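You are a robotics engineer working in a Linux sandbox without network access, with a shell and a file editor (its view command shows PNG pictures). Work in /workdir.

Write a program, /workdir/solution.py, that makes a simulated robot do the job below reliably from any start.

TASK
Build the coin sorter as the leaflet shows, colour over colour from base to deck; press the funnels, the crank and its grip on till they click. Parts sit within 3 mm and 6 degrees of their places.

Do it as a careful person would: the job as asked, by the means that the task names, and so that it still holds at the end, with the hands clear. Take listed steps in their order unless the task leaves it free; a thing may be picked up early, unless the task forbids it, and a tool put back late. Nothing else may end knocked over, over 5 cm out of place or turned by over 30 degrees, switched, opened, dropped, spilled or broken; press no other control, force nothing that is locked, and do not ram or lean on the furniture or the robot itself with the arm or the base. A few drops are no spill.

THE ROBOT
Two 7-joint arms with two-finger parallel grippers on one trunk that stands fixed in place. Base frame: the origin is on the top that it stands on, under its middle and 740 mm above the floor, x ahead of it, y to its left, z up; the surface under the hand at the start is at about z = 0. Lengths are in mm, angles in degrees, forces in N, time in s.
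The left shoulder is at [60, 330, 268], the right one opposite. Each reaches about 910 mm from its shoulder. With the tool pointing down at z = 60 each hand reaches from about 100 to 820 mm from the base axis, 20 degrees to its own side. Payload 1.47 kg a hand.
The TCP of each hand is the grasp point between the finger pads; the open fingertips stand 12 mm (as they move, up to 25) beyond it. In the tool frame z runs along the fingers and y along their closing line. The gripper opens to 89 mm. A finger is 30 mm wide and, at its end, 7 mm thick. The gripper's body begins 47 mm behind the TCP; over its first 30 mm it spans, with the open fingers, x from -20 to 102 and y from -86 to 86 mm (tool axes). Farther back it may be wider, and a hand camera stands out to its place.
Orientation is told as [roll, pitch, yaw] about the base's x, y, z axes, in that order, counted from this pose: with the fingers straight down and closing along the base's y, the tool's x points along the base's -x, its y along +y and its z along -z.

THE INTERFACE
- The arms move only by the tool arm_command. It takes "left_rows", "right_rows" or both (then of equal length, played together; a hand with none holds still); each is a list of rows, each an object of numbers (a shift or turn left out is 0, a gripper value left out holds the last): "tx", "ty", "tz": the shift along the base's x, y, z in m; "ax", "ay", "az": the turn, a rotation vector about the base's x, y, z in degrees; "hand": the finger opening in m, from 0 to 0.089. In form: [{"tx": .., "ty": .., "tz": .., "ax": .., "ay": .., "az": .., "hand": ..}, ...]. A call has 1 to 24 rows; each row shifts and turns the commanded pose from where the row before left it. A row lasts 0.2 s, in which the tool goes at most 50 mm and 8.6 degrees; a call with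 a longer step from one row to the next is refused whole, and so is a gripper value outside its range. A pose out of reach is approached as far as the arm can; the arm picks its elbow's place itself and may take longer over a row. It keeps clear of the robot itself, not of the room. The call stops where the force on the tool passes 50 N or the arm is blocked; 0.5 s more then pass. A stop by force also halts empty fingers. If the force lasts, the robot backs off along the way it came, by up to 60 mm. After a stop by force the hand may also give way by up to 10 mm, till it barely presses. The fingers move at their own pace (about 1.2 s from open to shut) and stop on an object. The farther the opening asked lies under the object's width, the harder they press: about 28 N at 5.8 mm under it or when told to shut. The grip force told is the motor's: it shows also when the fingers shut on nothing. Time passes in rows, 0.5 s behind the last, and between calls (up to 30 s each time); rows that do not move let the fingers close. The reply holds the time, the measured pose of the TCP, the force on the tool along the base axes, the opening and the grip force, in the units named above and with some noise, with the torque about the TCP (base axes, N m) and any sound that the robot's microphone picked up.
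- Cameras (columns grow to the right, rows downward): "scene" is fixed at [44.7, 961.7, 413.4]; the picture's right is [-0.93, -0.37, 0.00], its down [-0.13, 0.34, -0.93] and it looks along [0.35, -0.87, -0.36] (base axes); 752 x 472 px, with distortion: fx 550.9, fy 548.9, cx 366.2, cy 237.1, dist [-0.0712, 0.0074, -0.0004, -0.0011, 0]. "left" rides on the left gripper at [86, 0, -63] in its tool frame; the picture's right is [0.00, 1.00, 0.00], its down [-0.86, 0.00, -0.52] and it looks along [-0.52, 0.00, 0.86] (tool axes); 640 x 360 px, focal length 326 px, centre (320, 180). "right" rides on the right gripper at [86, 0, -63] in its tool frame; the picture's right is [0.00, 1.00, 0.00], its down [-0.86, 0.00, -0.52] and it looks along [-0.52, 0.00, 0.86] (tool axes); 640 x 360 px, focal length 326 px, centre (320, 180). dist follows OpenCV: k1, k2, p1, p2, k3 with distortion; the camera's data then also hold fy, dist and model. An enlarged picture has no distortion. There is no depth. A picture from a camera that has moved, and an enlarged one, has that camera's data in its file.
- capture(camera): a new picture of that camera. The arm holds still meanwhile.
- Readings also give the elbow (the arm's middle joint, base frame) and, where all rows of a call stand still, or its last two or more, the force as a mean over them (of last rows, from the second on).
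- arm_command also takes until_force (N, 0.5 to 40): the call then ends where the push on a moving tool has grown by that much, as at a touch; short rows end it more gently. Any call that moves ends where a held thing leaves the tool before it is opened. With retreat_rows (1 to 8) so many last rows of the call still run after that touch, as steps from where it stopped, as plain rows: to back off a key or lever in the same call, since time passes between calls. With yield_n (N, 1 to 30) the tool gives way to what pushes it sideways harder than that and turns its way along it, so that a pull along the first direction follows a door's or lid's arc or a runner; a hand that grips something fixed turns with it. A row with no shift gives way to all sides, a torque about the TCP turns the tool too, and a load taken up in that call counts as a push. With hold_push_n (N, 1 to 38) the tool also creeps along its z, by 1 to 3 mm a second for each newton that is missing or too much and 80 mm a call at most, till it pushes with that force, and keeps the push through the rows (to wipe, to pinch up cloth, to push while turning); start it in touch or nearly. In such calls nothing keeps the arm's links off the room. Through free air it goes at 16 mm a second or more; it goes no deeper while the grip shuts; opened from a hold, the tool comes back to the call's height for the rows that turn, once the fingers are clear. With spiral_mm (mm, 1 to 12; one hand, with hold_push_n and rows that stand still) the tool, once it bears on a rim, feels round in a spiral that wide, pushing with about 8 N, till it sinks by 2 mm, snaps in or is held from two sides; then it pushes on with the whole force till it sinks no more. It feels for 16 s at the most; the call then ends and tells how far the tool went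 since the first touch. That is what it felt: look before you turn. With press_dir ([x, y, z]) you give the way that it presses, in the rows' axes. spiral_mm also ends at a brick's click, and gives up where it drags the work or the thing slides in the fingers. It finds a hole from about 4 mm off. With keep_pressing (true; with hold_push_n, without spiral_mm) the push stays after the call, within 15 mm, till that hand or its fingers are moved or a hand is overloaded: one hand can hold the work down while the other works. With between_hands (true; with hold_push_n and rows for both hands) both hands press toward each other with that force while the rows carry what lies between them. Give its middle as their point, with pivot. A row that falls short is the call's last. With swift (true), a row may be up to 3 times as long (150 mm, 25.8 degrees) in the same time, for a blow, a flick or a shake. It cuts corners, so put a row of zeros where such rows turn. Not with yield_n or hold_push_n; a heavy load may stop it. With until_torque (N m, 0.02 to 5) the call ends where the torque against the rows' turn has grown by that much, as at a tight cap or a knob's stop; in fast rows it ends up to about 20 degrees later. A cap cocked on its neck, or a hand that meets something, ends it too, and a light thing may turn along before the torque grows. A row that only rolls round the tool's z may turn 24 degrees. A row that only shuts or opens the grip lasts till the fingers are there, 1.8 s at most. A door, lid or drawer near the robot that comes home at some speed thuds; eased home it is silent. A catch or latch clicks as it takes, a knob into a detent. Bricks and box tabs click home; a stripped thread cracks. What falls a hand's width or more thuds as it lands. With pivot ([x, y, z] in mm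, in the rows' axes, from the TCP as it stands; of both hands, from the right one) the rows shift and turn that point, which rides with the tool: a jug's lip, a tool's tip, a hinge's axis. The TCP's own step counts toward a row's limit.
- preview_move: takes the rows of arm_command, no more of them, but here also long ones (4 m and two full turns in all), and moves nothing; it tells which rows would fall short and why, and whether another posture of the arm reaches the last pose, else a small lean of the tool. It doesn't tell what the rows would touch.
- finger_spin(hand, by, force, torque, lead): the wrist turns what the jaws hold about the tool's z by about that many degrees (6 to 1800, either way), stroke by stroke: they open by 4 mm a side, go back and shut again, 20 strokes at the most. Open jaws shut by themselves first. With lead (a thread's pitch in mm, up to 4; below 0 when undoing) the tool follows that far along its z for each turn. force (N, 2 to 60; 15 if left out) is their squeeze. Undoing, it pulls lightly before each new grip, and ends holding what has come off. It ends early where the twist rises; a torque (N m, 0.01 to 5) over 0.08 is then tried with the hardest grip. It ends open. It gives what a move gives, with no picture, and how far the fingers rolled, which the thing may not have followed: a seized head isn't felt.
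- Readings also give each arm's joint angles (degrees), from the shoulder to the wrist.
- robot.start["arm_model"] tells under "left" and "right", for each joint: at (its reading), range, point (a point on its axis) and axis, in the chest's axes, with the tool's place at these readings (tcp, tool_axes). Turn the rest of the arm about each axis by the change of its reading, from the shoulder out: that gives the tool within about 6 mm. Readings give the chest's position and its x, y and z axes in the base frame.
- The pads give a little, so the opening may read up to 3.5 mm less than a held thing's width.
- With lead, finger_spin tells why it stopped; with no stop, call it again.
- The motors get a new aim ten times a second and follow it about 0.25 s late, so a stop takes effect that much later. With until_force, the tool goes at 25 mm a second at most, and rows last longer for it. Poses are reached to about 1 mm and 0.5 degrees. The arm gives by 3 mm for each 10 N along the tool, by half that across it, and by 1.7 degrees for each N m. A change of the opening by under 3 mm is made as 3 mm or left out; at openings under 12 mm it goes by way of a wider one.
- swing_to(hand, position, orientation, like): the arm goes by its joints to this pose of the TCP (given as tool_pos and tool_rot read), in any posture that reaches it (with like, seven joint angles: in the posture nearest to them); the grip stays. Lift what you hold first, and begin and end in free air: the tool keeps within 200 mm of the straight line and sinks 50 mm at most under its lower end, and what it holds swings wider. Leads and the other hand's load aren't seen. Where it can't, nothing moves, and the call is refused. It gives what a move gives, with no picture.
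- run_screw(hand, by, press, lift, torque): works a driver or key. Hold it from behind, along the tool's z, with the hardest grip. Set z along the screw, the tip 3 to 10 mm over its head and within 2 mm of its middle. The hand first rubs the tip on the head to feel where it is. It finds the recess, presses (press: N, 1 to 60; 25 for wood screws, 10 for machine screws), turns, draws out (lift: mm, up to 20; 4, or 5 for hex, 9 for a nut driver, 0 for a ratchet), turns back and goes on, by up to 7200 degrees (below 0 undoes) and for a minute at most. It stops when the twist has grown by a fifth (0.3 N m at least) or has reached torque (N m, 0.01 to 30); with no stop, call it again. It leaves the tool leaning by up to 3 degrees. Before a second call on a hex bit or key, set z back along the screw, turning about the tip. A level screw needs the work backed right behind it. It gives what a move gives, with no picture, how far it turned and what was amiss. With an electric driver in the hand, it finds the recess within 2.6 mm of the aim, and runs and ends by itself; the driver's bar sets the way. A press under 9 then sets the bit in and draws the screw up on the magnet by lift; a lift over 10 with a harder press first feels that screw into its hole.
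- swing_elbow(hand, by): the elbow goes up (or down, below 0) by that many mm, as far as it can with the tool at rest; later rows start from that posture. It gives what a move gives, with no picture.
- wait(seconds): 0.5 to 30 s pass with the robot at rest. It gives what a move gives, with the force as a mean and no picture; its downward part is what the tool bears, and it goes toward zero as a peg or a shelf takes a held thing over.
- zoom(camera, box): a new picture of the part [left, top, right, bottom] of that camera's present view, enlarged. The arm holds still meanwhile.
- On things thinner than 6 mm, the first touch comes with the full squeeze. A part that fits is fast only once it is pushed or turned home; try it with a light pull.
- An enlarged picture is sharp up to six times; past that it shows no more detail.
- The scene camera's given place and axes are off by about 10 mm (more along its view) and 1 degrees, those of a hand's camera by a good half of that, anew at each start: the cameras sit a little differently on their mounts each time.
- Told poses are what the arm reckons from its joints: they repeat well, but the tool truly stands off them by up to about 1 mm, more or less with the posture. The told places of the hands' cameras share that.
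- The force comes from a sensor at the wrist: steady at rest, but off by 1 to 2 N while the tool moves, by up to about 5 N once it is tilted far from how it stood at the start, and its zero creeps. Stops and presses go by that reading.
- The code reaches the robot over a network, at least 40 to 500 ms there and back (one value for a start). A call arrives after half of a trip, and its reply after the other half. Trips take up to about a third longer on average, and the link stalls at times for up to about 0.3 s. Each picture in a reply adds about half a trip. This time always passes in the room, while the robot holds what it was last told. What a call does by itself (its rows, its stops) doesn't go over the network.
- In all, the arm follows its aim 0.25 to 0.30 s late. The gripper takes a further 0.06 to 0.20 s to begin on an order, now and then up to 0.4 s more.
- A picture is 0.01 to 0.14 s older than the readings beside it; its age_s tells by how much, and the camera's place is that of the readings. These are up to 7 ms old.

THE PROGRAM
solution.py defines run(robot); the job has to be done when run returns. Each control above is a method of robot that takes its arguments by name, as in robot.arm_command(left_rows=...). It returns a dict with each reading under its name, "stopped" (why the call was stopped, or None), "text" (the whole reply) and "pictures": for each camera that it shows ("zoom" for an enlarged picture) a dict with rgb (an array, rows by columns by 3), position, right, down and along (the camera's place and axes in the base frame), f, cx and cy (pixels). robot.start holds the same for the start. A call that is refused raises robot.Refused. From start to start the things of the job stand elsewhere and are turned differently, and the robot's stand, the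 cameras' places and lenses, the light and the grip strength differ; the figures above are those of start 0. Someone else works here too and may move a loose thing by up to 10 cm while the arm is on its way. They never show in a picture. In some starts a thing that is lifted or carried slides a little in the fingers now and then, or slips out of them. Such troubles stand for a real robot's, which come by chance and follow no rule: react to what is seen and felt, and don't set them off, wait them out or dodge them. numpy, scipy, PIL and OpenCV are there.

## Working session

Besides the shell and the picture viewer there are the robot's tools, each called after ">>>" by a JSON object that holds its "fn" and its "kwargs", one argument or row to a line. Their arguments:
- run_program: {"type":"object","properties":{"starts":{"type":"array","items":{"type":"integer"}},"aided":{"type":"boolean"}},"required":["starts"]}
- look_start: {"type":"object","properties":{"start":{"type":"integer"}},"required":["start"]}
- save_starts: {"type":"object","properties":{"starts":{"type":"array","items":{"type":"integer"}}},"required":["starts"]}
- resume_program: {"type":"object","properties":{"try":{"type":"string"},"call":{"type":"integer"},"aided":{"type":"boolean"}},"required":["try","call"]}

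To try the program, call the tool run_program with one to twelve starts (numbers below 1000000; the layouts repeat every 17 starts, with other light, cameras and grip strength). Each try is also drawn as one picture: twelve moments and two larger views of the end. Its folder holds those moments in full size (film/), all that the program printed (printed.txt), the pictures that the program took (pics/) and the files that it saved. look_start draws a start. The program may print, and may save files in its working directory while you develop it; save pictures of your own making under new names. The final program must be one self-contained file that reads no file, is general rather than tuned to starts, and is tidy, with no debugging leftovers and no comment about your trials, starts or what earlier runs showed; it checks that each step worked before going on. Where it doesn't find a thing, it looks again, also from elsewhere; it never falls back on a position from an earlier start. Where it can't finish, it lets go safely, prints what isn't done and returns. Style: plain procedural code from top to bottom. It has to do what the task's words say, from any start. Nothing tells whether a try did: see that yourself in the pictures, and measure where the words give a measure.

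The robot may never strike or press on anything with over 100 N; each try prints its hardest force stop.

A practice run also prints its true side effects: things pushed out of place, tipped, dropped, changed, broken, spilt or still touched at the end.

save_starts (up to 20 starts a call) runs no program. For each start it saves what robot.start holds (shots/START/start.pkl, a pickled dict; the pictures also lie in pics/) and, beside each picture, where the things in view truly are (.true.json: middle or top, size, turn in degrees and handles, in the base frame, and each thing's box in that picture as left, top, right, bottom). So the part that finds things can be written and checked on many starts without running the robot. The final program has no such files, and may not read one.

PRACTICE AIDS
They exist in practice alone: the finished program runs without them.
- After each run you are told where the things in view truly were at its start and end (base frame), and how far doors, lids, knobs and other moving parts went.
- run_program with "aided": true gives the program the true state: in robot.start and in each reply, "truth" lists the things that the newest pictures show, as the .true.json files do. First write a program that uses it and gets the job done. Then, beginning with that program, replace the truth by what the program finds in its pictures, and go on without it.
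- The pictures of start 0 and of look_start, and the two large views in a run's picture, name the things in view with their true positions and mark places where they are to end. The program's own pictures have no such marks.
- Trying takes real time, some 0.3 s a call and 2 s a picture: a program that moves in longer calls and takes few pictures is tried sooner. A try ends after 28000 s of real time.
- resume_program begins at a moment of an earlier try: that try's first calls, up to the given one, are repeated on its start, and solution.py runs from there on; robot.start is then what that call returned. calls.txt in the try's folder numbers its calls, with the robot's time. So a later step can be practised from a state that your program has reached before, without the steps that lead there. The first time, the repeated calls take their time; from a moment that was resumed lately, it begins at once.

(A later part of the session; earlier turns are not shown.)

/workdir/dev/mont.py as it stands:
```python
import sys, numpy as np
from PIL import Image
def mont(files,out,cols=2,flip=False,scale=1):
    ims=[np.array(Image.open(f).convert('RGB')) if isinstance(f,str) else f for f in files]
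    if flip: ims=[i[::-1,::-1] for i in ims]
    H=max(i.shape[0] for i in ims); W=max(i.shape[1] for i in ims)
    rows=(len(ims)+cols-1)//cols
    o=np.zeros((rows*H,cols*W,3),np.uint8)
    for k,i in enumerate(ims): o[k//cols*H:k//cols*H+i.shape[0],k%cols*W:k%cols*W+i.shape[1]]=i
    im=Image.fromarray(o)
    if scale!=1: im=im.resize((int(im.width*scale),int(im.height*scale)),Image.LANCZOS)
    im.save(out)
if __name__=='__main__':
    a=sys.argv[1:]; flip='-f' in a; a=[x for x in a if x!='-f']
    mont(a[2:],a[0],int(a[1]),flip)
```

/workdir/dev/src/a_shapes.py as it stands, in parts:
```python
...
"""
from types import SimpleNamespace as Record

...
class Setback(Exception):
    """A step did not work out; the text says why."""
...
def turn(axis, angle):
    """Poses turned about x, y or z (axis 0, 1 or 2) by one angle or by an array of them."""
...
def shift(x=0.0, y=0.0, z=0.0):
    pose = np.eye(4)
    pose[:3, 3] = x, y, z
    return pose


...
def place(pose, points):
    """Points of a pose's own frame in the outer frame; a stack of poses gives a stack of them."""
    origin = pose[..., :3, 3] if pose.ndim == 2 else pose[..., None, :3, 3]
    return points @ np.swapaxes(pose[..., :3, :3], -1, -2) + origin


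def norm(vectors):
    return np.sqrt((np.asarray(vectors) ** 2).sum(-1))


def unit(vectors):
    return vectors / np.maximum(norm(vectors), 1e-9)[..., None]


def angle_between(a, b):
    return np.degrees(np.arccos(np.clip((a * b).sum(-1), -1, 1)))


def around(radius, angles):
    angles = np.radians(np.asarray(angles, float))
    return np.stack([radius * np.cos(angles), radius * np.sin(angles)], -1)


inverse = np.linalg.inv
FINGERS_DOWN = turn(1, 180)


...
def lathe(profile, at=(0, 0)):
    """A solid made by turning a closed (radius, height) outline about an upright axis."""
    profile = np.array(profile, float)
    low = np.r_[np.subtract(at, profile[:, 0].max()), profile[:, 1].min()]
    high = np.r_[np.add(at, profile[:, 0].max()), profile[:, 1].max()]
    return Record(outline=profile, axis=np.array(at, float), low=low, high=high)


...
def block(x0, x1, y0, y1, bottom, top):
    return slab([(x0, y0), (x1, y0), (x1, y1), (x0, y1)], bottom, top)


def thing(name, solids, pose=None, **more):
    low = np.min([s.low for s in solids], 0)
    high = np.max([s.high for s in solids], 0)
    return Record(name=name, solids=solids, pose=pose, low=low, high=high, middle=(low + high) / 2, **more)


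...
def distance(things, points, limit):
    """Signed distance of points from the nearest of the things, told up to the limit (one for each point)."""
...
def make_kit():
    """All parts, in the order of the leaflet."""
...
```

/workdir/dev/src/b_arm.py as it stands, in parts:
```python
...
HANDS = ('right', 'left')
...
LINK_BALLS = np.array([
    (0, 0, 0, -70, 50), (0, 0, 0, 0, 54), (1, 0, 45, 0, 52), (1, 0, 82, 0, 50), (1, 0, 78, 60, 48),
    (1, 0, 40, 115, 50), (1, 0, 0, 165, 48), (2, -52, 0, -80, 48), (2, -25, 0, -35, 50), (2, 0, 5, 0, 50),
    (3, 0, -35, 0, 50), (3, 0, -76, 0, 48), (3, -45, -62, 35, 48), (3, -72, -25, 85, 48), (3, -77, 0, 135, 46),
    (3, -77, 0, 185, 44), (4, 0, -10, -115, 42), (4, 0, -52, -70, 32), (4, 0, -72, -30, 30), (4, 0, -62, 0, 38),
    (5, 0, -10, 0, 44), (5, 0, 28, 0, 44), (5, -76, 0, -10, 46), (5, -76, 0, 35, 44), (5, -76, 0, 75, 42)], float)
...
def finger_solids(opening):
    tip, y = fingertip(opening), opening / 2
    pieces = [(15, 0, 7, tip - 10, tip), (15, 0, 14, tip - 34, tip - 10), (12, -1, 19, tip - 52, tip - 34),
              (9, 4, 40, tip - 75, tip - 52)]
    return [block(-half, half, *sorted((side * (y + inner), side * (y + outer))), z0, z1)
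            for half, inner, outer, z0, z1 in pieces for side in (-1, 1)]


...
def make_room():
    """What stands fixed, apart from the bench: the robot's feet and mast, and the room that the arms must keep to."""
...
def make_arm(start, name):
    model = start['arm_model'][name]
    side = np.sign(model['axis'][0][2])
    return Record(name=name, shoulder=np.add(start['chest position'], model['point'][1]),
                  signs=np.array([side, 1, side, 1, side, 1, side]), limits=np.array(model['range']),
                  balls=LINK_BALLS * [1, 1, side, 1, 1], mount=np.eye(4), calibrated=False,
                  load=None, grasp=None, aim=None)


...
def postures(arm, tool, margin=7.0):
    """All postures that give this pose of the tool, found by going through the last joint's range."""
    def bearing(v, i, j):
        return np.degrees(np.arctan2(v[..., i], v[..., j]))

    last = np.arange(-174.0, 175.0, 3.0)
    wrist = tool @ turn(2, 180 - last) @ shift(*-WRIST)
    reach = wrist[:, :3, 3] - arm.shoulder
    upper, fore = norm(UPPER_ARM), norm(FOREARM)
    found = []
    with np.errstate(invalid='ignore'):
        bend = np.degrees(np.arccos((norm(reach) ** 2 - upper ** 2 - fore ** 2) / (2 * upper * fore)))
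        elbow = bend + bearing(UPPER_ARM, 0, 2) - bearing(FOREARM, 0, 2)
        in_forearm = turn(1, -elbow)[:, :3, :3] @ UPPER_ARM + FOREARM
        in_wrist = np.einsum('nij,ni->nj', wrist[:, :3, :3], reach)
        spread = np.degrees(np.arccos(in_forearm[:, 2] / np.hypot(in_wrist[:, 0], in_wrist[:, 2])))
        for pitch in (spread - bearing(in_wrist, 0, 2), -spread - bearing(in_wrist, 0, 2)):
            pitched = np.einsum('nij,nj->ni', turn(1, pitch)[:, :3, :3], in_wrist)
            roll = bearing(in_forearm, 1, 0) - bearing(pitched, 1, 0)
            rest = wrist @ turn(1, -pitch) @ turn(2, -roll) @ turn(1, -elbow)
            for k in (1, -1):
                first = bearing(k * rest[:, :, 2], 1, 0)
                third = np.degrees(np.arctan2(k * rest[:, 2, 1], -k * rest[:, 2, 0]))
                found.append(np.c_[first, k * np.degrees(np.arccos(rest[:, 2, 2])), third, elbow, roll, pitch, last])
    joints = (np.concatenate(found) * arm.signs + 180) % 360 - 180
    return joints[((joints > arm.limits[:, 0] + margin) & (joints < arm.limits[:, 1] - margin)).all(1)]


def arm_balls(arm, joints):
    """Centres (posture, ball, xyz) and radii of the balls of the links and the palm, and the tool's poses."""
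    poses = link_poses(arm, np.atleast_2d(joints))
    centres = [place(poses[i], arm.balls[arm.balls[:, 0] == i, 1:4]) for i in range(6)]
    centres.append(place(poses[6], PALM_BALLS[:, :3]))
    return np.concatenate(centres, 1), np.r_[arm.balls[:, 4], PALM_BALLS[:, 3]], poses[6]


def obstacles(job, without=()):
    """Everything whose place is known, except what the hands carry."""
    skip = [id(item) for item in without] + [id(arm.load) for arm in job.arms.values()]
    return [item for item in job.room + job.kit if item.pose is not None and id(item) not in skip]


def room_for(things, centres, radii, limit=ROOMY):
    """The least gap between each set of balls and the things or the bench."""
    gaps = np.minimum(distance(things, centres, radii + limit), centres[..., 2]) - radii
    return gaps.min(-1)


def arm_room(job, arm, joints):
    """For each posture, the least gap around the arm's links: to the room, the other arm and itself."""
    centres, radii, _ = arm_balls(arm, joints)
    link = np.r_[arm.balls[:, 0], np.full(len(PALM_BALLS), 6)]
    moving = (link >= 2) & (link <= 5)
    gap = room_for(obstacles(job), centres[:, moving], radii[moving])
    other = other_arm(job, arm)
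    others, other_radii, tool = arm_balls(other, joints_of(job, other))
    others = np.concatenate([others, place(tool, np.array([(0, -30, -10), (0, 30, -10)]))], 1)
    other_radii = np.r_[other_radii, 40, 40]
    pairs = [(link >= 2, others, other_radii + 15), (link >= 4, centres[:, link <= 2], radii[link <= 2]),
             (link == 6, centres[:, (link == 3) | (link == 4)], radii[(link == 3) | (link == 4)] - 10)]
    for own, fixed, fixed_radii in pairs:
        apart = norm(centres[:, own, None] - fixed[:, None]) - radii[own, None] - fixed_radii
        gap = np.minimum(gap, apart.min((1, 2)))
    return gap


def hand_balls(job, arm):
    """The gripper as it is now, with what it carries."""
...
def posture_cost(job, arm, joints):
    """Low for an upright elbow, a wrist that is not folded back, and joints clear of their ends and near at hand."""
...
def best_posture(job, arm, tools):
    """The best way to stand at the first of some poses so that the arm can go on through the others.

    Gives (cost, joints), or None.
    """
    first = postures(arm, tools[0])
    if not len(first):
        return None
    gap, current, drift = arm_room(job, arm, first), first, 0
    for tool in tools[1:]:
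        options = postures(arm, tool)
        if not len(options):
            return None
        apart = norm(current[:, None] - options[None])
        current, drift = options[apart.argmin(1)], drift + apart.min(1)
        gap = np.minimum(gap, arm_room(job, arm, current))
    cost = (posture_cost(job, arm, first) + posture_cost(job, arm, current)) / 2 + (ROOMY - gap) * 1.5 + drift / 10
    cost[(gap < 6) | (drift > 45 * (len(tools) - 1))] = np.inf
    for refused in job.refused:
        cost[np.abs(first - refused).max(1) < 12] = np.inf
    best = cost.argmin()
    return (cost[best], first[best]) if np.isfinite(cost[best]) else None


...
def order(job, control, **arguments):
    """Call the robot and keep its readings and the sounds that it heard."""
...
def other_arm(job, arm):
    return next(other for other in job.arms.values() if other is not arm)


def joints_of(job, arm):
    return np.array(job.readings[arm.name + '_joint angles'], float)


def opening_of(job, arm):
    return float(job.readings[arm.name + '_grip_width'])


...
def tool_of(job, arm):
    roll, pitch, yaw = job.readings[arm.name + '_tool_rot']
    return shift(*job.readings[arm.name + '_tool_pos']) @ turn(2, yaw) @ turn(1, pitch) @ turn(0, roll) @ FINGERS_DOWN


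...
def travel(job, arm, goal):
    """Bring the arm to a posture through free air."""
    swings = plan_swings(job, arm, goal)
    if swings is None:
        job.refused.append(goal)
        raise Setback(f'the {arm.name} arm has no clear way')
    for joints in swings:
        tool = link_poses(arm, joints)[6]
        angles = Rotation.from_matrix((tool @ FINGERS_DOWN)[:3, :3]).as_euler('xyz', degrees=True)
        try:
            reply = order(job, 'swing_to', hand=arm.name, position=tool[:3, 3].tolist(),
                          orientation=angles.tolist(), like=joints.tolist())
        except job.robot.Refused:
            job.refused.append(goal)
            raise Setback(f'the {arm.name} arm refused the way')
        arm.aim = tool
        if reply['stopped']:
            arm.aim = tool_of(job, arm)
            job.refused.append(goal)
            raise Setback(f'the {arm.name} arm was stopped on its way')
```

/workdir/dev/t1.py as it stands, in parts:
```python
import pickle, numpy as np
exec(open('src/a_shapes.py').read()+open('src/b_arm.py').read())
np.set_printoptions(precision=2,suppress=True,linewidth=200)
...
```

View /tmp/a.png

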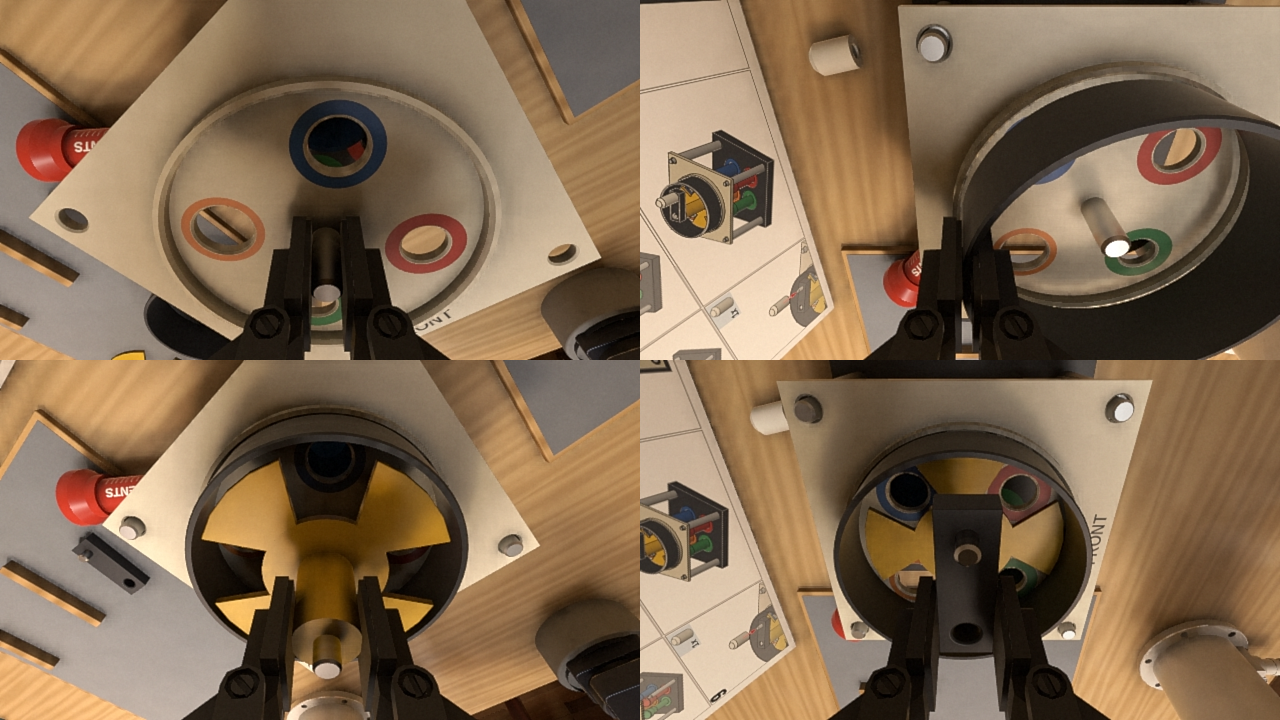

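```bash
cd /workdir/dev && python - <<'E'
s=open('src/b_arm.py').read()
s=s.replace("""                  balls=LINK_BALLS * [1, 1, side, 1, 1], mount=np.eye(4), calibrated=False,
                  load=None, grasp=None, aim=None)""","""                  balls=LINK_BALLS * [1, 1, side, 1, 1], mount=np.eye(4), calibrated=False,
                  rest=np.array(start[name + '_joint angles'], float), resting=True, load=None, grasp=None, aim=None)""")
s=s.replace('''    """For each posture, the least gap around the arm's links: to the room, the other arm and itself."""''',
'''    """For each posture, the least gap around the arm's links: to the room, the other arm at rest and itself."""''')
s=s.replace("arm_balls(other, joints_of(job, other))","arm_balls(other, other.rest)")
s=s.replace('''    """Bring the arm to a posture through free air."""
''','''    """Bring the arm to a posture through free air; the other arm goes to its rest first."""
    park(job, other_arm(job, arm))
    arm.resting = False
''')
s+='''

def park(job, arm):
    if not arm.resting:
        travel(job, arm, arm.rest)
        arm.resting = True


def choose_rest(job, arm):
    """Give the arm a place to wait in, high up on its own side, and take it there."""
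    spot = shift(330, 1.25 * arm.shoulder[1] + 90 * (arm.shoulder[1] < 0), 350)
    options = [best_posture(job, arm, [spot @ turn(2, yaw) @ FINGERS_DOWN]) for yaw in range(0, 360, 30)]
    arm.rest, arm.resting = min(filter(None, options), key=first)[1], False
    park(job, arm)
'''
s=s.replace("""    first = postures(arm, tools[0])
    if not len(first):
        return None
    gap, current, drift = arm_room(job, arm, first), first, 0""","""    starts = postures(arm, tools[0])
    if not len(starts):
        return None
    gap, current, drift = arm_room(job, arm, starts), starts, 0""")
s=s.replace("posture_cost(job, arm, first)","posture_cost(job, arm, starts)").replace("np.abs(first - refused)","np.abs(starts - refused)").replace("(cost[best], first[best])","(cost[best], starts[best])")
s=s.replace("first = bearing(k * rest[:, :, 2], 1, 0)","swivel = bearing(k * rest[:, :, 2], 1, 0)").replace("np.c_[first, k *","np.c_[swivel, k *")
open('src/b_arm.py','w').write(s)
s=open('src/a_shapes.py').read()
s=s.replace("from types import","from operator import itemgetter\nfrom types import").replace("inverse = np.linalg.inv\n","inverse = np.linalg.inv\nfirst = itemgetter(0)\n")
open('src/a_shapes.py','w').write(s)
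E
cat > src/c_look.py <<'E'
# ---------------------------------------------------------------- taking pictures

CAMERA_TILT = 31.2
CAMERA = shift(86, 0, -63) @ turn(1, -CAMERA_TILT) @ turn(2, 90)
FOCAL, PICTURE = 326.4, np.array([640, 360])


def photograph(job, arm, points=None):
    """A picture from the hand's camera; with points given, it is enlarged to just hold them."""
    box = None
    if points is not None:
        seen = place(inverse(tool_of(job, arm) @ CAMERA @ arm.mount), points)
        pixels = seen[:, :2] / np.maximum(seen[:, 2:], 1) * FOCAL + PICTURE / 2
        share = max((np.ptp(pixels, axis=0) / PICTURE).max(), 0.25)
        if share < 0.8:
            half = np.array([16, 9]) * int(share * 20 + 1)
            centre = np.clip((pixels.min(0) + pixels.max(0)) / 2, half, PICTURE - half).astype(int)
            box = np.r_[centre - half, centre + half].tolist()
    if box is None:
        picture = order(job, 'capture', camera=arm.name)['pictures'][arm.name]
    else:
        picture = order(job, 'zoom', camera=arm.name, box=box)['pictures']['zoom']
    told = np.eye(4)
    told[:3] = np.c_[picture['right'], picture['down'], picture['along'], picture['position']]
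    tool = tool_of(job, arm)
    return Record(arm=arm, rgb=picture['rgb'], told=told, tool=tool, focal=picture['f'],
                  centre=np.array([picture['cx'], picture['cy']]) - 0.5,
                  fingers=thing('fingers', finger_solids(opening_of(job, arm)), tool), layers={})


def sight_is_clear(job, arm, joints, target):
    """Whether the camera, in this posture, sees the target past the robot's own links."""
    other = other_arm(job, arm)
    own, radii, tool = arm_balls(arm, joints)
    others, other_radii, _ = arm_balls(other, other.rest)
    links = len(arm.balls)
    centres, radii = np.r_[own[0, :links], others[0]], np.r_[radii[:links], other_radii]
    ray = np.linspace(place(tool[0], CAMERA[:3, 3]), target, 25)[3:-2]
    return (norm(ray[:, None] - centres) - radii).min() > 10 and distance(job.room, ray, 15).min() > 10


def go_and_face(job, arms, target, reach, lean=0.0, elsewhere=()):
    """Bring a hand's camera to look at the target from that far off, and tell which arm it is.

    The view leans from the vertical by about lean; it comes from another side than the places in elsewhere.
    """
    for _ in range(4):
        options = []
        for tilt, yaw in ((tilt, yaw) for tilt in (0, 15, 30, 45) for yaw in range(0, 360, 30)):
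            camera = shift(*target) @ turn(2, yaw + 90) @ turn(0, 180 + tilt) @ shift(z=-reach)
            tool = camera @ inverse(CAMERA)
            sameness = sum(max(0, 40 - angle_between(unit(eye - target), -camera[:3, 2])) for eye in elsewhere)
            for arm in arms:
                balls = hand_balls(job, arm)
                gap = room_for(obstacles(job), place(tool, balls[:, :3]), balls[:, 3])
                found = best_posture(job, arm, [tool]) if gap > 20 else None
                if found and sight_is_clear(job, arm, found[1], target):
                    cost = found[0] + 2 * abs(tilt - lean) + 3 * sameness + 15 * arm.resting
                    options.append((cost, arm, found[1]))
        if not options:
            break
        _, arm, joints = min(options, key=first)
        try:
            travel(job, arm, joints)
            return arm
        except Setback:
            continue
    raise Setback('no camera can be brought to look there')
E
cat > collect.py <<'E'

import pickle, time
def run(robot):
    job = Record(robot=robot, readings=dict(robot.start), sounds='', room=make_room(), kit=make_kit(), refused=[],
                 dice=np.random.default_rng(0), arms={h: make_arm(robot.start, h) for h in HANDS})
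    job.room.append(thing('leaflet', [block(0, 300, -900, 900, 0, 3)], shift(510, 0, 0) @ turn(1, -58)))
    for arm in job.arms.values():
        arm.aim = tool_of(job, arm)
    np.set_printoptions(precision=0, suppress=True, linewidth=200)
    for arm in job.arms.values():
        choose_rest(job, arm)
    shots = []
    for target in [(430, -260), (430, 0), (160, -220), (160, 20), (430, 240), (430, 480), (200, 480), (190, 240)]:
        t = time.process_time()
        try:
            arm = go_and_face(job, job.arms.values(), np.array([*target, 0.]), 430)
        except Setback as e:
            print(target, e); continue
        s = photograph(job, arm); shots.append(s)
        print(target, arm.name, s.tool[:3, 3], joints_of(job, arm), s.told[:3, 2] * 100, round(time.process_time() - t, 1),
              abs(s.told - s.tool @ CAMERA).max().round(2), file=LOG)
    pickle.dump(shots, open('shots.pkl', 'wb'))
    print(len(shots), len(job.refused)); LOG.flush()
LOG = open('log.txt', 'w')
E
cat > build.sh <<'E'
#!/bin/bash
# usage: build.sh [extra files]; concatenates src into ../solution.py
cd /workdir/dev
python - "$@" <<'P'
import glob,sys
parts=[open(f).read().strip('\n') for f in sorted(glob.glob('src/*.py'))+sys.argv[1:]]
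open('../solution.py','w').write('\n\n\n'.join(parts)+'\n')
P
python -m py_compile ../solution.py && wc -l ../solution.py
E
chmod +x build.sh; ./build.sh collect.py; python - <<'E'
import numpy as np
exec(open('src/a_shapes.py').read()+open('src/b_arm.py').read()+open('src/c_look.py').read())
print(CAMERA.round(2)); 
for tilt,yaw in((0,0),(31.2,0)):
    c=turn(2, yaw + 90) @ turn(0, 180 + tilt) @ shift(z=-400); print(c.round(2)); print((c@inverse(CAMERA)).round(2))
E
```

```text
645 ../solution.py
[[  0.    -0.86  -0.52  86.  ]
 [  1.     0.     0.     0.  ]
 [  0.    -0.52   0.86 -63.  ]
 [  0.     0.     0.     1.  ]]
[[  0.   1.   0.  -0.]
 [  1.  -0.  -0.   0.]
 [  0.   0.  -1. 400.]
 [  0.   0.   0.   1.]]
[[ -0.86   0.    -0.52  40.93]
 [  0.     1.     0.    -0.  ]
 [  0.52   0.    -0.86 301.56]
 [  0.     0.     0.     1.  ]]
[[  0.     0.86  -0.52 207.21]
 [  1.    -0.     0.    -0.  ]
 [  0.    -0.52  -0.86 342.15]
 [  0.     0.     0.     1.  ]]
[[ -0.46   0.    -0.89 191.22]
 [  0.     1.     0.    -0.  ]
 [  0.89  -0.    -0.46 236.74]
 [  0.     0.     0.     1.  ]]
```

```bash
cd /workdir/dev && sed -i 's/turn(0, 180 + tilt)/turn(0, 180 - tilt)/' src/c_look.py && ./build.sh collect.py
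```

```text
645 ../solution.py
```

>>> {"fn": "run_program", "kwargs": {
  "starts": [17,20]
}}

```text
start 17: the program ran to its end; ended at 47 s after 21 calls; force stops 0; side effects: none; picture: runs/010_start17/film.png
truly, at the start (base frame, mm): sorter base middle [345.0, 90.0, 11.0], turned -90.0 degrees; dime sorting tube middle [360.0, -58.0, 40.0], turned 50.0 degrees; cent sorting tube middle [464.0, -150.0, 32.0], turned 115.0 degrees; nickel sorting tube middle [335.0, -284.0, 40.0], turned -90.0 degrees; quarter sorting tube middle [364.0, -124.0, 40.0], turned 73.0 degrees; sorter pillar middle [407.0, -86.0, 64.0], turned -90.0 degrees; sorter pillar middle [407.0, -152.0, 64.0], turned -90.0 degrees; sorter pillar middle [407.0, -218.0, 64.0], turned -90.0 degrees; sorter pillar middle [407.0, -284.0, 64.0], turned -90.0 degrees; sorting deck middle [430.0, 435.0, 37.0], turned -90.0 degrees; hopper ring middle [268.0, 293.0, 26.0], turned -90.0 degrees; star wheel middle [222.0, 480.0, 36.0], turned -18.0 degrees; dime funnel middle [257.0, -138.0, 21.0], turned -147.0 degrees; cent funnel middle [273.0, -282.0, 21.0], turned -18.0 degrees; nickel funnel middle [251.0, -64.0, 21.0], turned -166.0 degrees; quarter funnel middle [166.0, -239.0, 13.0], turned -166.0 degrees
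truly, at the end (base frame, mm): sorter base middle [345.0, 90.0, 11.0], turned -90.0 degrees; dime sorting tube middle [360.0, -58.0, 40.0], turned 50.0 degrees; cent sorting tube middle [464.0, -150.0, 32.0], turned 115.0 degrees; nickel sorting tube middle [335.0, -284.0, 40.0], turned -90.0 degrees; quarter sorting tube middle [364.0, -124.0, 40.0], turned 73.0 degrees; sorter pillar middle [407.0, -86.0, 64.0], turned -90.0 degrees; sorter pillar middle [407.0, -152.0, 64.0], turned -90.0 degrees; sorter pillar middle [407.0, -218.0, 64.0], turned -90.0 degrees; sorter pillar middle [407.0, -284.0, 64.0], turned -90.0 degrees; sorting deck middle [430.0, 435.0, 37.0], turned -90.0 degrees; hopper ring middle [268.0, 293.0, 26.0], turned -90.0 degrees; star wheel middle [222.0, 480.0, 36.0], turned -18.0 degrees; dime funnel middle [257.0, -138.0, 21.0], turned -147.0 degrees; cent funnel middle [273.0, -282.0, 21.0], turned -18.0 degrees; nickel funnel middle [251.0, -64.0, 21.0], turned -166.0 degrees; quarter funnel middle [166.0, -239.0, 13.0], turned -166.0 degrees
8 0

start 20: the program ran to its end; ended at 45 s after 19 calls; force stops 0; side effects: none; picture: runs/010_start20/film.png
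truly, at the start (base frame, mm): sorter base middle [222.0, 86.0, 11.0], turned -11.0 degrees; dime sorting tube middle [301.0, -253.0, 40.0], turned 25.0 degrees; cent sorting tube middle [297.0, -74.0, 40.0], turned -179.0 degrees; nickel sorting tube middle [413.0, -263.0, 32.0], turned -170.0 degrees; quarter sorting tube middle [285.0, -152.0, 40.0], turned -90.0 degrees; sorter pillar middle [357.0, -86.0, 64.0], turned -90.0 degrees; sorter pillar middle [357.0, -152.0, 64.0], turned -90.0 degrees; sorter pillar middle [357.0, -218.0, 64.0], turned -90.0 degrees; sorter pillar middle [357.0, -284.0, 64.0], turned -90.0 degrees; sorting deck middle [380.0, 435.0, 37.0], turned -90.0 degrees; hopper ring middle [218.0, 293.0, 26.0], turned -90.0 degrees; star wheel middle [210.0, 460.0, 36.0], turned -90.0 degrees; dime funnel middle [213.0, -152.0, 21.0], turned -90.0 degrees; cent funnel middle [236.0, -276.0, 21.0], turned -78.0 degrees; nickel funnel middle [184.0, -86.0, 21.0], turned 18.0 degrees; quarter funnel middle [15.0, -196.0, 13.0], turned 107.0 degrees
truly, at the end (base frame, mm): sorter base middle [222.0, 86.0, 11.0], turned -11.0 degrees; dime sorting tube middle [301.0, -253.0, 40.0], turned 25.0 degrees; cent sorting tube middle [297.0, -74.0, 40.0], turned -179.0 degrees; nickel sorting tube middle [413.0, -263.0, 32.0], turned -170.0 degrees; quarter sorting tube middle [285.0, -152.0, 40.0], turned -90.0 degrees; sorter pillar middle [357.0, -86.0, 64.0], turned -90.0 degrees; sorter pillar middle [357.0, -152.0, 64.0], turned -90.0 degrees; sorter pillar middle [357.0, -218.0, 64.0], turned -90.0 degrees; sorter pillar middle [357.0, -284.0, 64.0], turned -90.0 degrees; sorting deck middle [380.0, 435.0, 37.0], turned -90.0 degrees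; hopper ring middle [218.0, 293.0, 26.0], turned -90.0 degrees; star wheel middle [210.0, 460.0, 36.0], turned -90.0 degrees; dime funnel middle [213.0, -152.0, 21.0], turned -90.0 degrees; cent funnel middle [236.0, -276.0, 21.0], turned -78.0 degrees; nickel funnel middle [184.0, -86.0, 21.0], turned 18.0 degrees; quarter funnel middle [15.0, -196.0, 13.0], turned 107.0 degrees
8 0
```

```bash
cd /workdir/dev && cat ../runs/010_start*/log.txt && python - <<'E'
import pickle
from mont import mont
S=pickle.load(open('../runs/010_start20/shots.pkl','rb'))
mont([s.rgb for s in S],'/tmp/a.png',2)
E
```

```text
(430, -260) right [ 409. -225.  332.] [ -4. -29.  32. 129. -17.  74.  89.] [   0.   -0. -100.] 0.4 1.09
(430, 0) right [389.   0. 331.] [ 15. -22.  36. 126. -15.  52.  58.] [   0.   -0. -100.] 0.6 1.39
(160, -220) right [ 180. -184.  332.] [  4. -40.  36. 127.   6. 114. 149.] [   0.   -0. -100.] 0.8 0.96
(160, 20) right [124.  41. 331.] [ 20. -23.  65. 111.  -8.  91. 111.] [  -0.   -0. -100.] 0.9 1.25
(430, 240) right [410. 205. 331.] [ 18.  12.  42. 101. -10.  39.   3.] [  -0.    0. -100.] 0.6 1.16
(430, 480) left [394. 501. 332.] [  4. -40. -36. 136.   4.  61. -60.] [   0.   -0. -100.] 0.5 1.54
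(200, 480) left [200. 521. 331.] [  -5.  -39.  -45.  124.   -3.  106. -128.] [  -0.    0. -100.] 0.6 1.4
(190, 240) left [225. 261. 332.] [  20.  -40.  -14.  134.   12.  109. -138.] [  -0.   -0. -100.] 0.8 1.51
(430, -260) right [ 410. -224.  332.] [ -3. -28.  31. 128. -18.  75.  90.] [  -0.   -0. -100.] 0.4 0.32
(430, 0) right [389.   0. 332.] [ 15. -21.  35. 126. -15.  52.  58.] [  -0.    0. -100.] 0.6 1.23
(160, -220) right [ 180. -184.  331.] [  4. -39.  36. 127.   6. 114. 149.] [   0.   -0. -100.] 0.8 0.82
(160, 20) right [125.  40. 331.] [ 20. -23.  64. 111.  -8.  90. 111.] [  -0.    0. -100.] 0.9 0.83
(430, 240) right [409. 205. 331.] [ 17.  12.  43. 101. -11.  39.   4.] [   0.    0. -100.] 0.6 1.46
(430, 480) left [395. 500. 332.] [  4. -40. -36. 136.   5.  61. -60.] [   0.   -0. -100.] 0.5 1.02
(200, 480) left [200. 521. 332.] [  -5.  -39.  -45.  124.   -3.  107. -128.] [   0.   -0. -100.] 0.6 1.17
(190, 240) left [225. 261. 332.] [  20.  -40.  -14.  134.   12.  109. -138.] [   0.    0. -100.] 0.8 1.05
```

View /tmp/a.png

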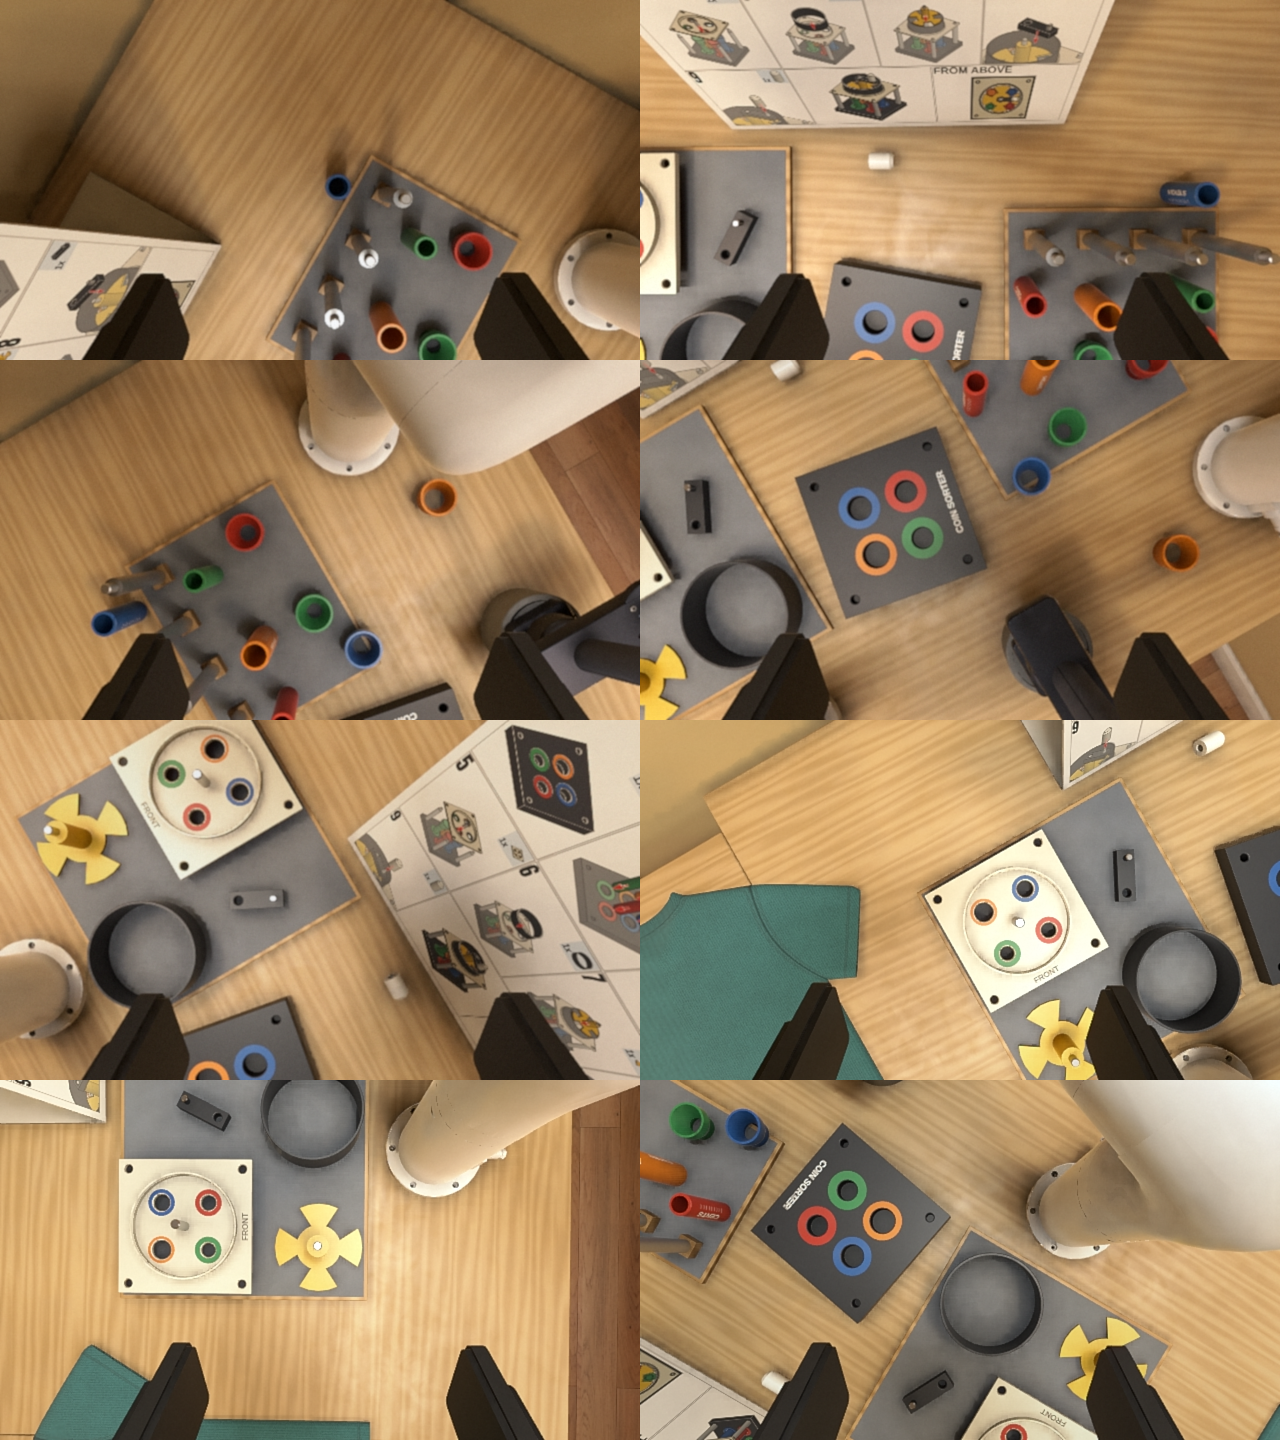

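```bash
cd /workdir/dev && cat > dv.py <<'E'
import glob,pickle,json,sys,time
import numpy as np
np.set_printoptions(precision=2,suppress=True,linewidth=200)
for _f in sorted(glob.glob('/workdir/dev/src/*.py')): exec(compile(open(_f).read(),_f,'exec'))
from mont import mont
E
python - <<'E'
from dv import *
for r in(17,20):
  for s in pickle.load(open(f'../runs/010_start{r}/shots.pkl','rb')):
    D=inverse(s.tool)@s.told@inverse(CAMERA)
    print(s.arm.name,'tool',D[:3,3],Rotation.from_matrix(D[:3,:3]).as_rotvec(degrees=True),'base',s.tool[:3,:3]@D[:3,3], s.told[:3,3])
L=pickle.load(open('../runs/006_start0/log.pkl','rb'))
for k,v in list(L.items())[:14]:
    p=v['pic']; C=np.eye(4); C[:3]=np.c_[p['right'],p['down'],p['along'],p['position']]
    for h in HANDS:
        T=tool_of(Record(readings=v['read']),Record(name=h)); D=inverse(T)@C@inverse(CAMERA)
        if norm(D[:3,3])<20: print(k,h,T[:3,3],'tool',D[:3,3],Rotation.from_matrix(D[:3,:3]).as_rotvec(degrees=True),'base',T[:3,:3]@D[:3,3])
E
head -30 ../runs/010_start17/calls.txt | cut -c1-200
```

```text
right tool [ 1.32  0.07 -0.41] [-0.11  0.08 -0.02] base [ 0.4  -0.82  1.03] [ 430.3 -261.1  431.3]
right tool [ 1.28  0.43 -0.9 ] [ 0.23 -0.07  0.14] base [ 0.62 -0.42  1.44] [430.2   0.1 431.1]
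right tool [ 0.98 -0.91 -0.4 ] [-0.04  0.15 -0.04] base [ 0.48 -1.    0.86] [ 160.4 -220.5  431.3]
right tool [ 1.46  0.58 -0.25] [-0.04 -0.01  0.18] base [ 0.68 -1.06  0.97] [160.3  19.3 430.7]
right tool [ 0.36  0.13 -1.14] [-0.02 -0.    0.11] base [-0.03 -0.31  1.16] [430.8 240.  430.9]
left tool [-0.93  0.84 -0.87] [-0.06  0.04  0.01] base [-1.5  -0.1   0.26] [427.9 480.2 430.6]
left tool [0.11 1.47 0.04] [-0.08  0.11  0.01] base [-1.47 -0.12  0.03] [198.6 479.7 429.7]
left tool [1.47 0.52 0.8 ] [-0.04  0.15  0.05] base [-1.71 -0.38  0.08] [188.5 240.1 430.5]
right tool [ 0.26  0.19 -0.21] [-0.04  0.01 -0.07] base [-0.1  -0.19  0.31] [ 430.  -259.1  430.7]
right tool [ 0.65 -0.45 -1.04] [0.25 0.01 0.07] base [0.03 0.45 1.22] [430.3   0.4 431.3]
right tool [ 0.19  0.1  -0.81] [-0.03  0.04 -0.15] base [0.04 0.27 0.79] [ 159.8 -218.7  430.7]
right tool [ 0.08 -0.46 -1.  ] [ 0.11 -0.09  0.12] base [-0.16  0.62  0.9 ] [160.5  20.3 430.3]
right tool [ 1.23 -0.03 -0.86] [0.05 0.13 0.02] base [0.28 0.54 1.37] [429.9 240.8 430.8]
left tool [1.1  0.21 0.76] [ 0.1  -0.01  0.06] base [ 1.05 -0.84 -0.07] [431.6 478.8 430.6]
left tool [ 1.21 -0.61  0.32] [ 0.07  0.01 -0.06] base [ 0.61 -1.19  0.35] [200.6 478.8 430.4]
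left tool [ 0.12 -1.05 -0.05] [ 0.    0.04 -0.11] base [ 0.46 -0.95  0.11] [190.  239.7 430.6]
L0 left [345.1  89.8 129.6] tool [ 1.32  0.88 -0.07] [ 0.12  0.12 -0.04] base [-0.63 -1.45  0.08]
L1 left [345.1  89.8 260.2] tool [1.15 0.88 0.2 ] [-0.06 -0.04 -0.02] base [-0.67 -1.29 -0.2 ]
L2 left [345.1  90.1 259.7] tool [-1.3   0.55  0.  ] [-0.04  0.11  0.08] base [-0.65 -1.26 -0.  ]
L3 left [344.7  90.3 130. ] tool [-1.13  0.77 -0.08] [-0.13  0.21  0.01] base [-0.38 -1.32  0.08]
L4 left [344.8  90.2 129.6] tool [ 1.19 -1.53 -0.14] [-0.01 -0.03 -0.01] base [-1.19 -1.53  0.15]
L5 left [345.5  90.  259.8] tool [ 1.26 -1.44 -0.05] [-0.02  0.07 -0.03] base [-1.26 -1.44  0.05]
Lopen left [345.5  90.  259.8] tool [ 1.3  -1.51  0.1 ] [-0.05  0.1  -0.03] base [-1.3  -1.51 -0.1 ]
deck0 left [429.4 435.9 169.8] tool [ 0.81 -1.58 -0.17] [ 0.01 -0.09  0.03] base [-0.82 -1.57  0.18]
deck90 left [429.3 434.7 170.1] tool [ 1.66  0.92 -0.29] [ 0.12  0.04 -0.  ] base [-0.92 -1.66  0.29]
1 1.5 s swing_to
2 3.9 s swing_to
3 5.5 s swing_to
4 8.3 s swing_to
5 14.6 s swing_to
6 15.0 s capture
7 17.6 s swing_to
8 18.1 s capture
9 22.0 s swing_to
10 22.4 s capture
11 25.3 s swing_to
12 25.7 s capture
13 29.8 s swing_to
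14 30.2 s capture
15 35.1 s swing_to
16 38.8 s swing_to
17 39.2 s capture
18 42.5 s swing_to
19 43.0 s capture
20 46.5 s swing_to
21 46.9 s capture
```

```bash
cd /workdir/dev && python - <<'E'
s=open('collect.py').read()
s=s.replace("""    pickle.dump(shots""","""        truth.update({(t['name'], *t['centre']): t for t in job.last.get('truth', [])})
    base = next(t for t in truth.values() if t['name'] == 'sorter base')
    for t in truth.values():
        job.room.append(thing(t['name'], [lathe([(0, 0), (t['size'][0] / 2, 0), (t['size'][0] / 2, t['foot_top_z'][1]), (0, t['foot_top_z'][1])])], shift(*t['centre'][:2])))
    cal = {}
    for arm in list(job.arms.values())[::-1]:
        cal[arm.name] = []
        c = np.array([*base['centre'][:2], 21.])
        for reach, lean in ((330, 15), (200, 30), (200, 30), (280, 45), (330, 30)):
            try:
                go_and_face(job, [arm], c, reach, lean, [s.told[:3, 3] for s in cal[arm.name]])
            except Setback as e:
                print(reach, lean, e); continue
            s = photograph(job, arm, c + np.c_[around(95, np.arange(0, 360, 30)), np.zeros(12)]); cal[arm.name].append(s)
            robot.wait(seconds=0.5) if 0 else None
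            order(job, 'wait', seconds=0.5); s.later = tool_of(job, arm); s.joints = joints_of(job, arm); s.aim = arm.aim
            print(reach, lean, arm.name, s.tool[:3, 3], joints_of(job, arm), s.told[:3, 2] * 100, job.last['time_s'], file=LOG)
    pickle.dump(dict(survey=shots, cal=cal, truth=list(truth.values()), arms=job.arms)""")
s=s.replace("    shots = []\n","    shots = []; truth = {}\n")
s+='''
_order = order
def order(job, control, **k):
    job.last = _order(job, control, **k); return job.last
'''
open('collect.py','w').write(s)
E
./build.sh collect.py
```

```text
666 ../solution.py
```

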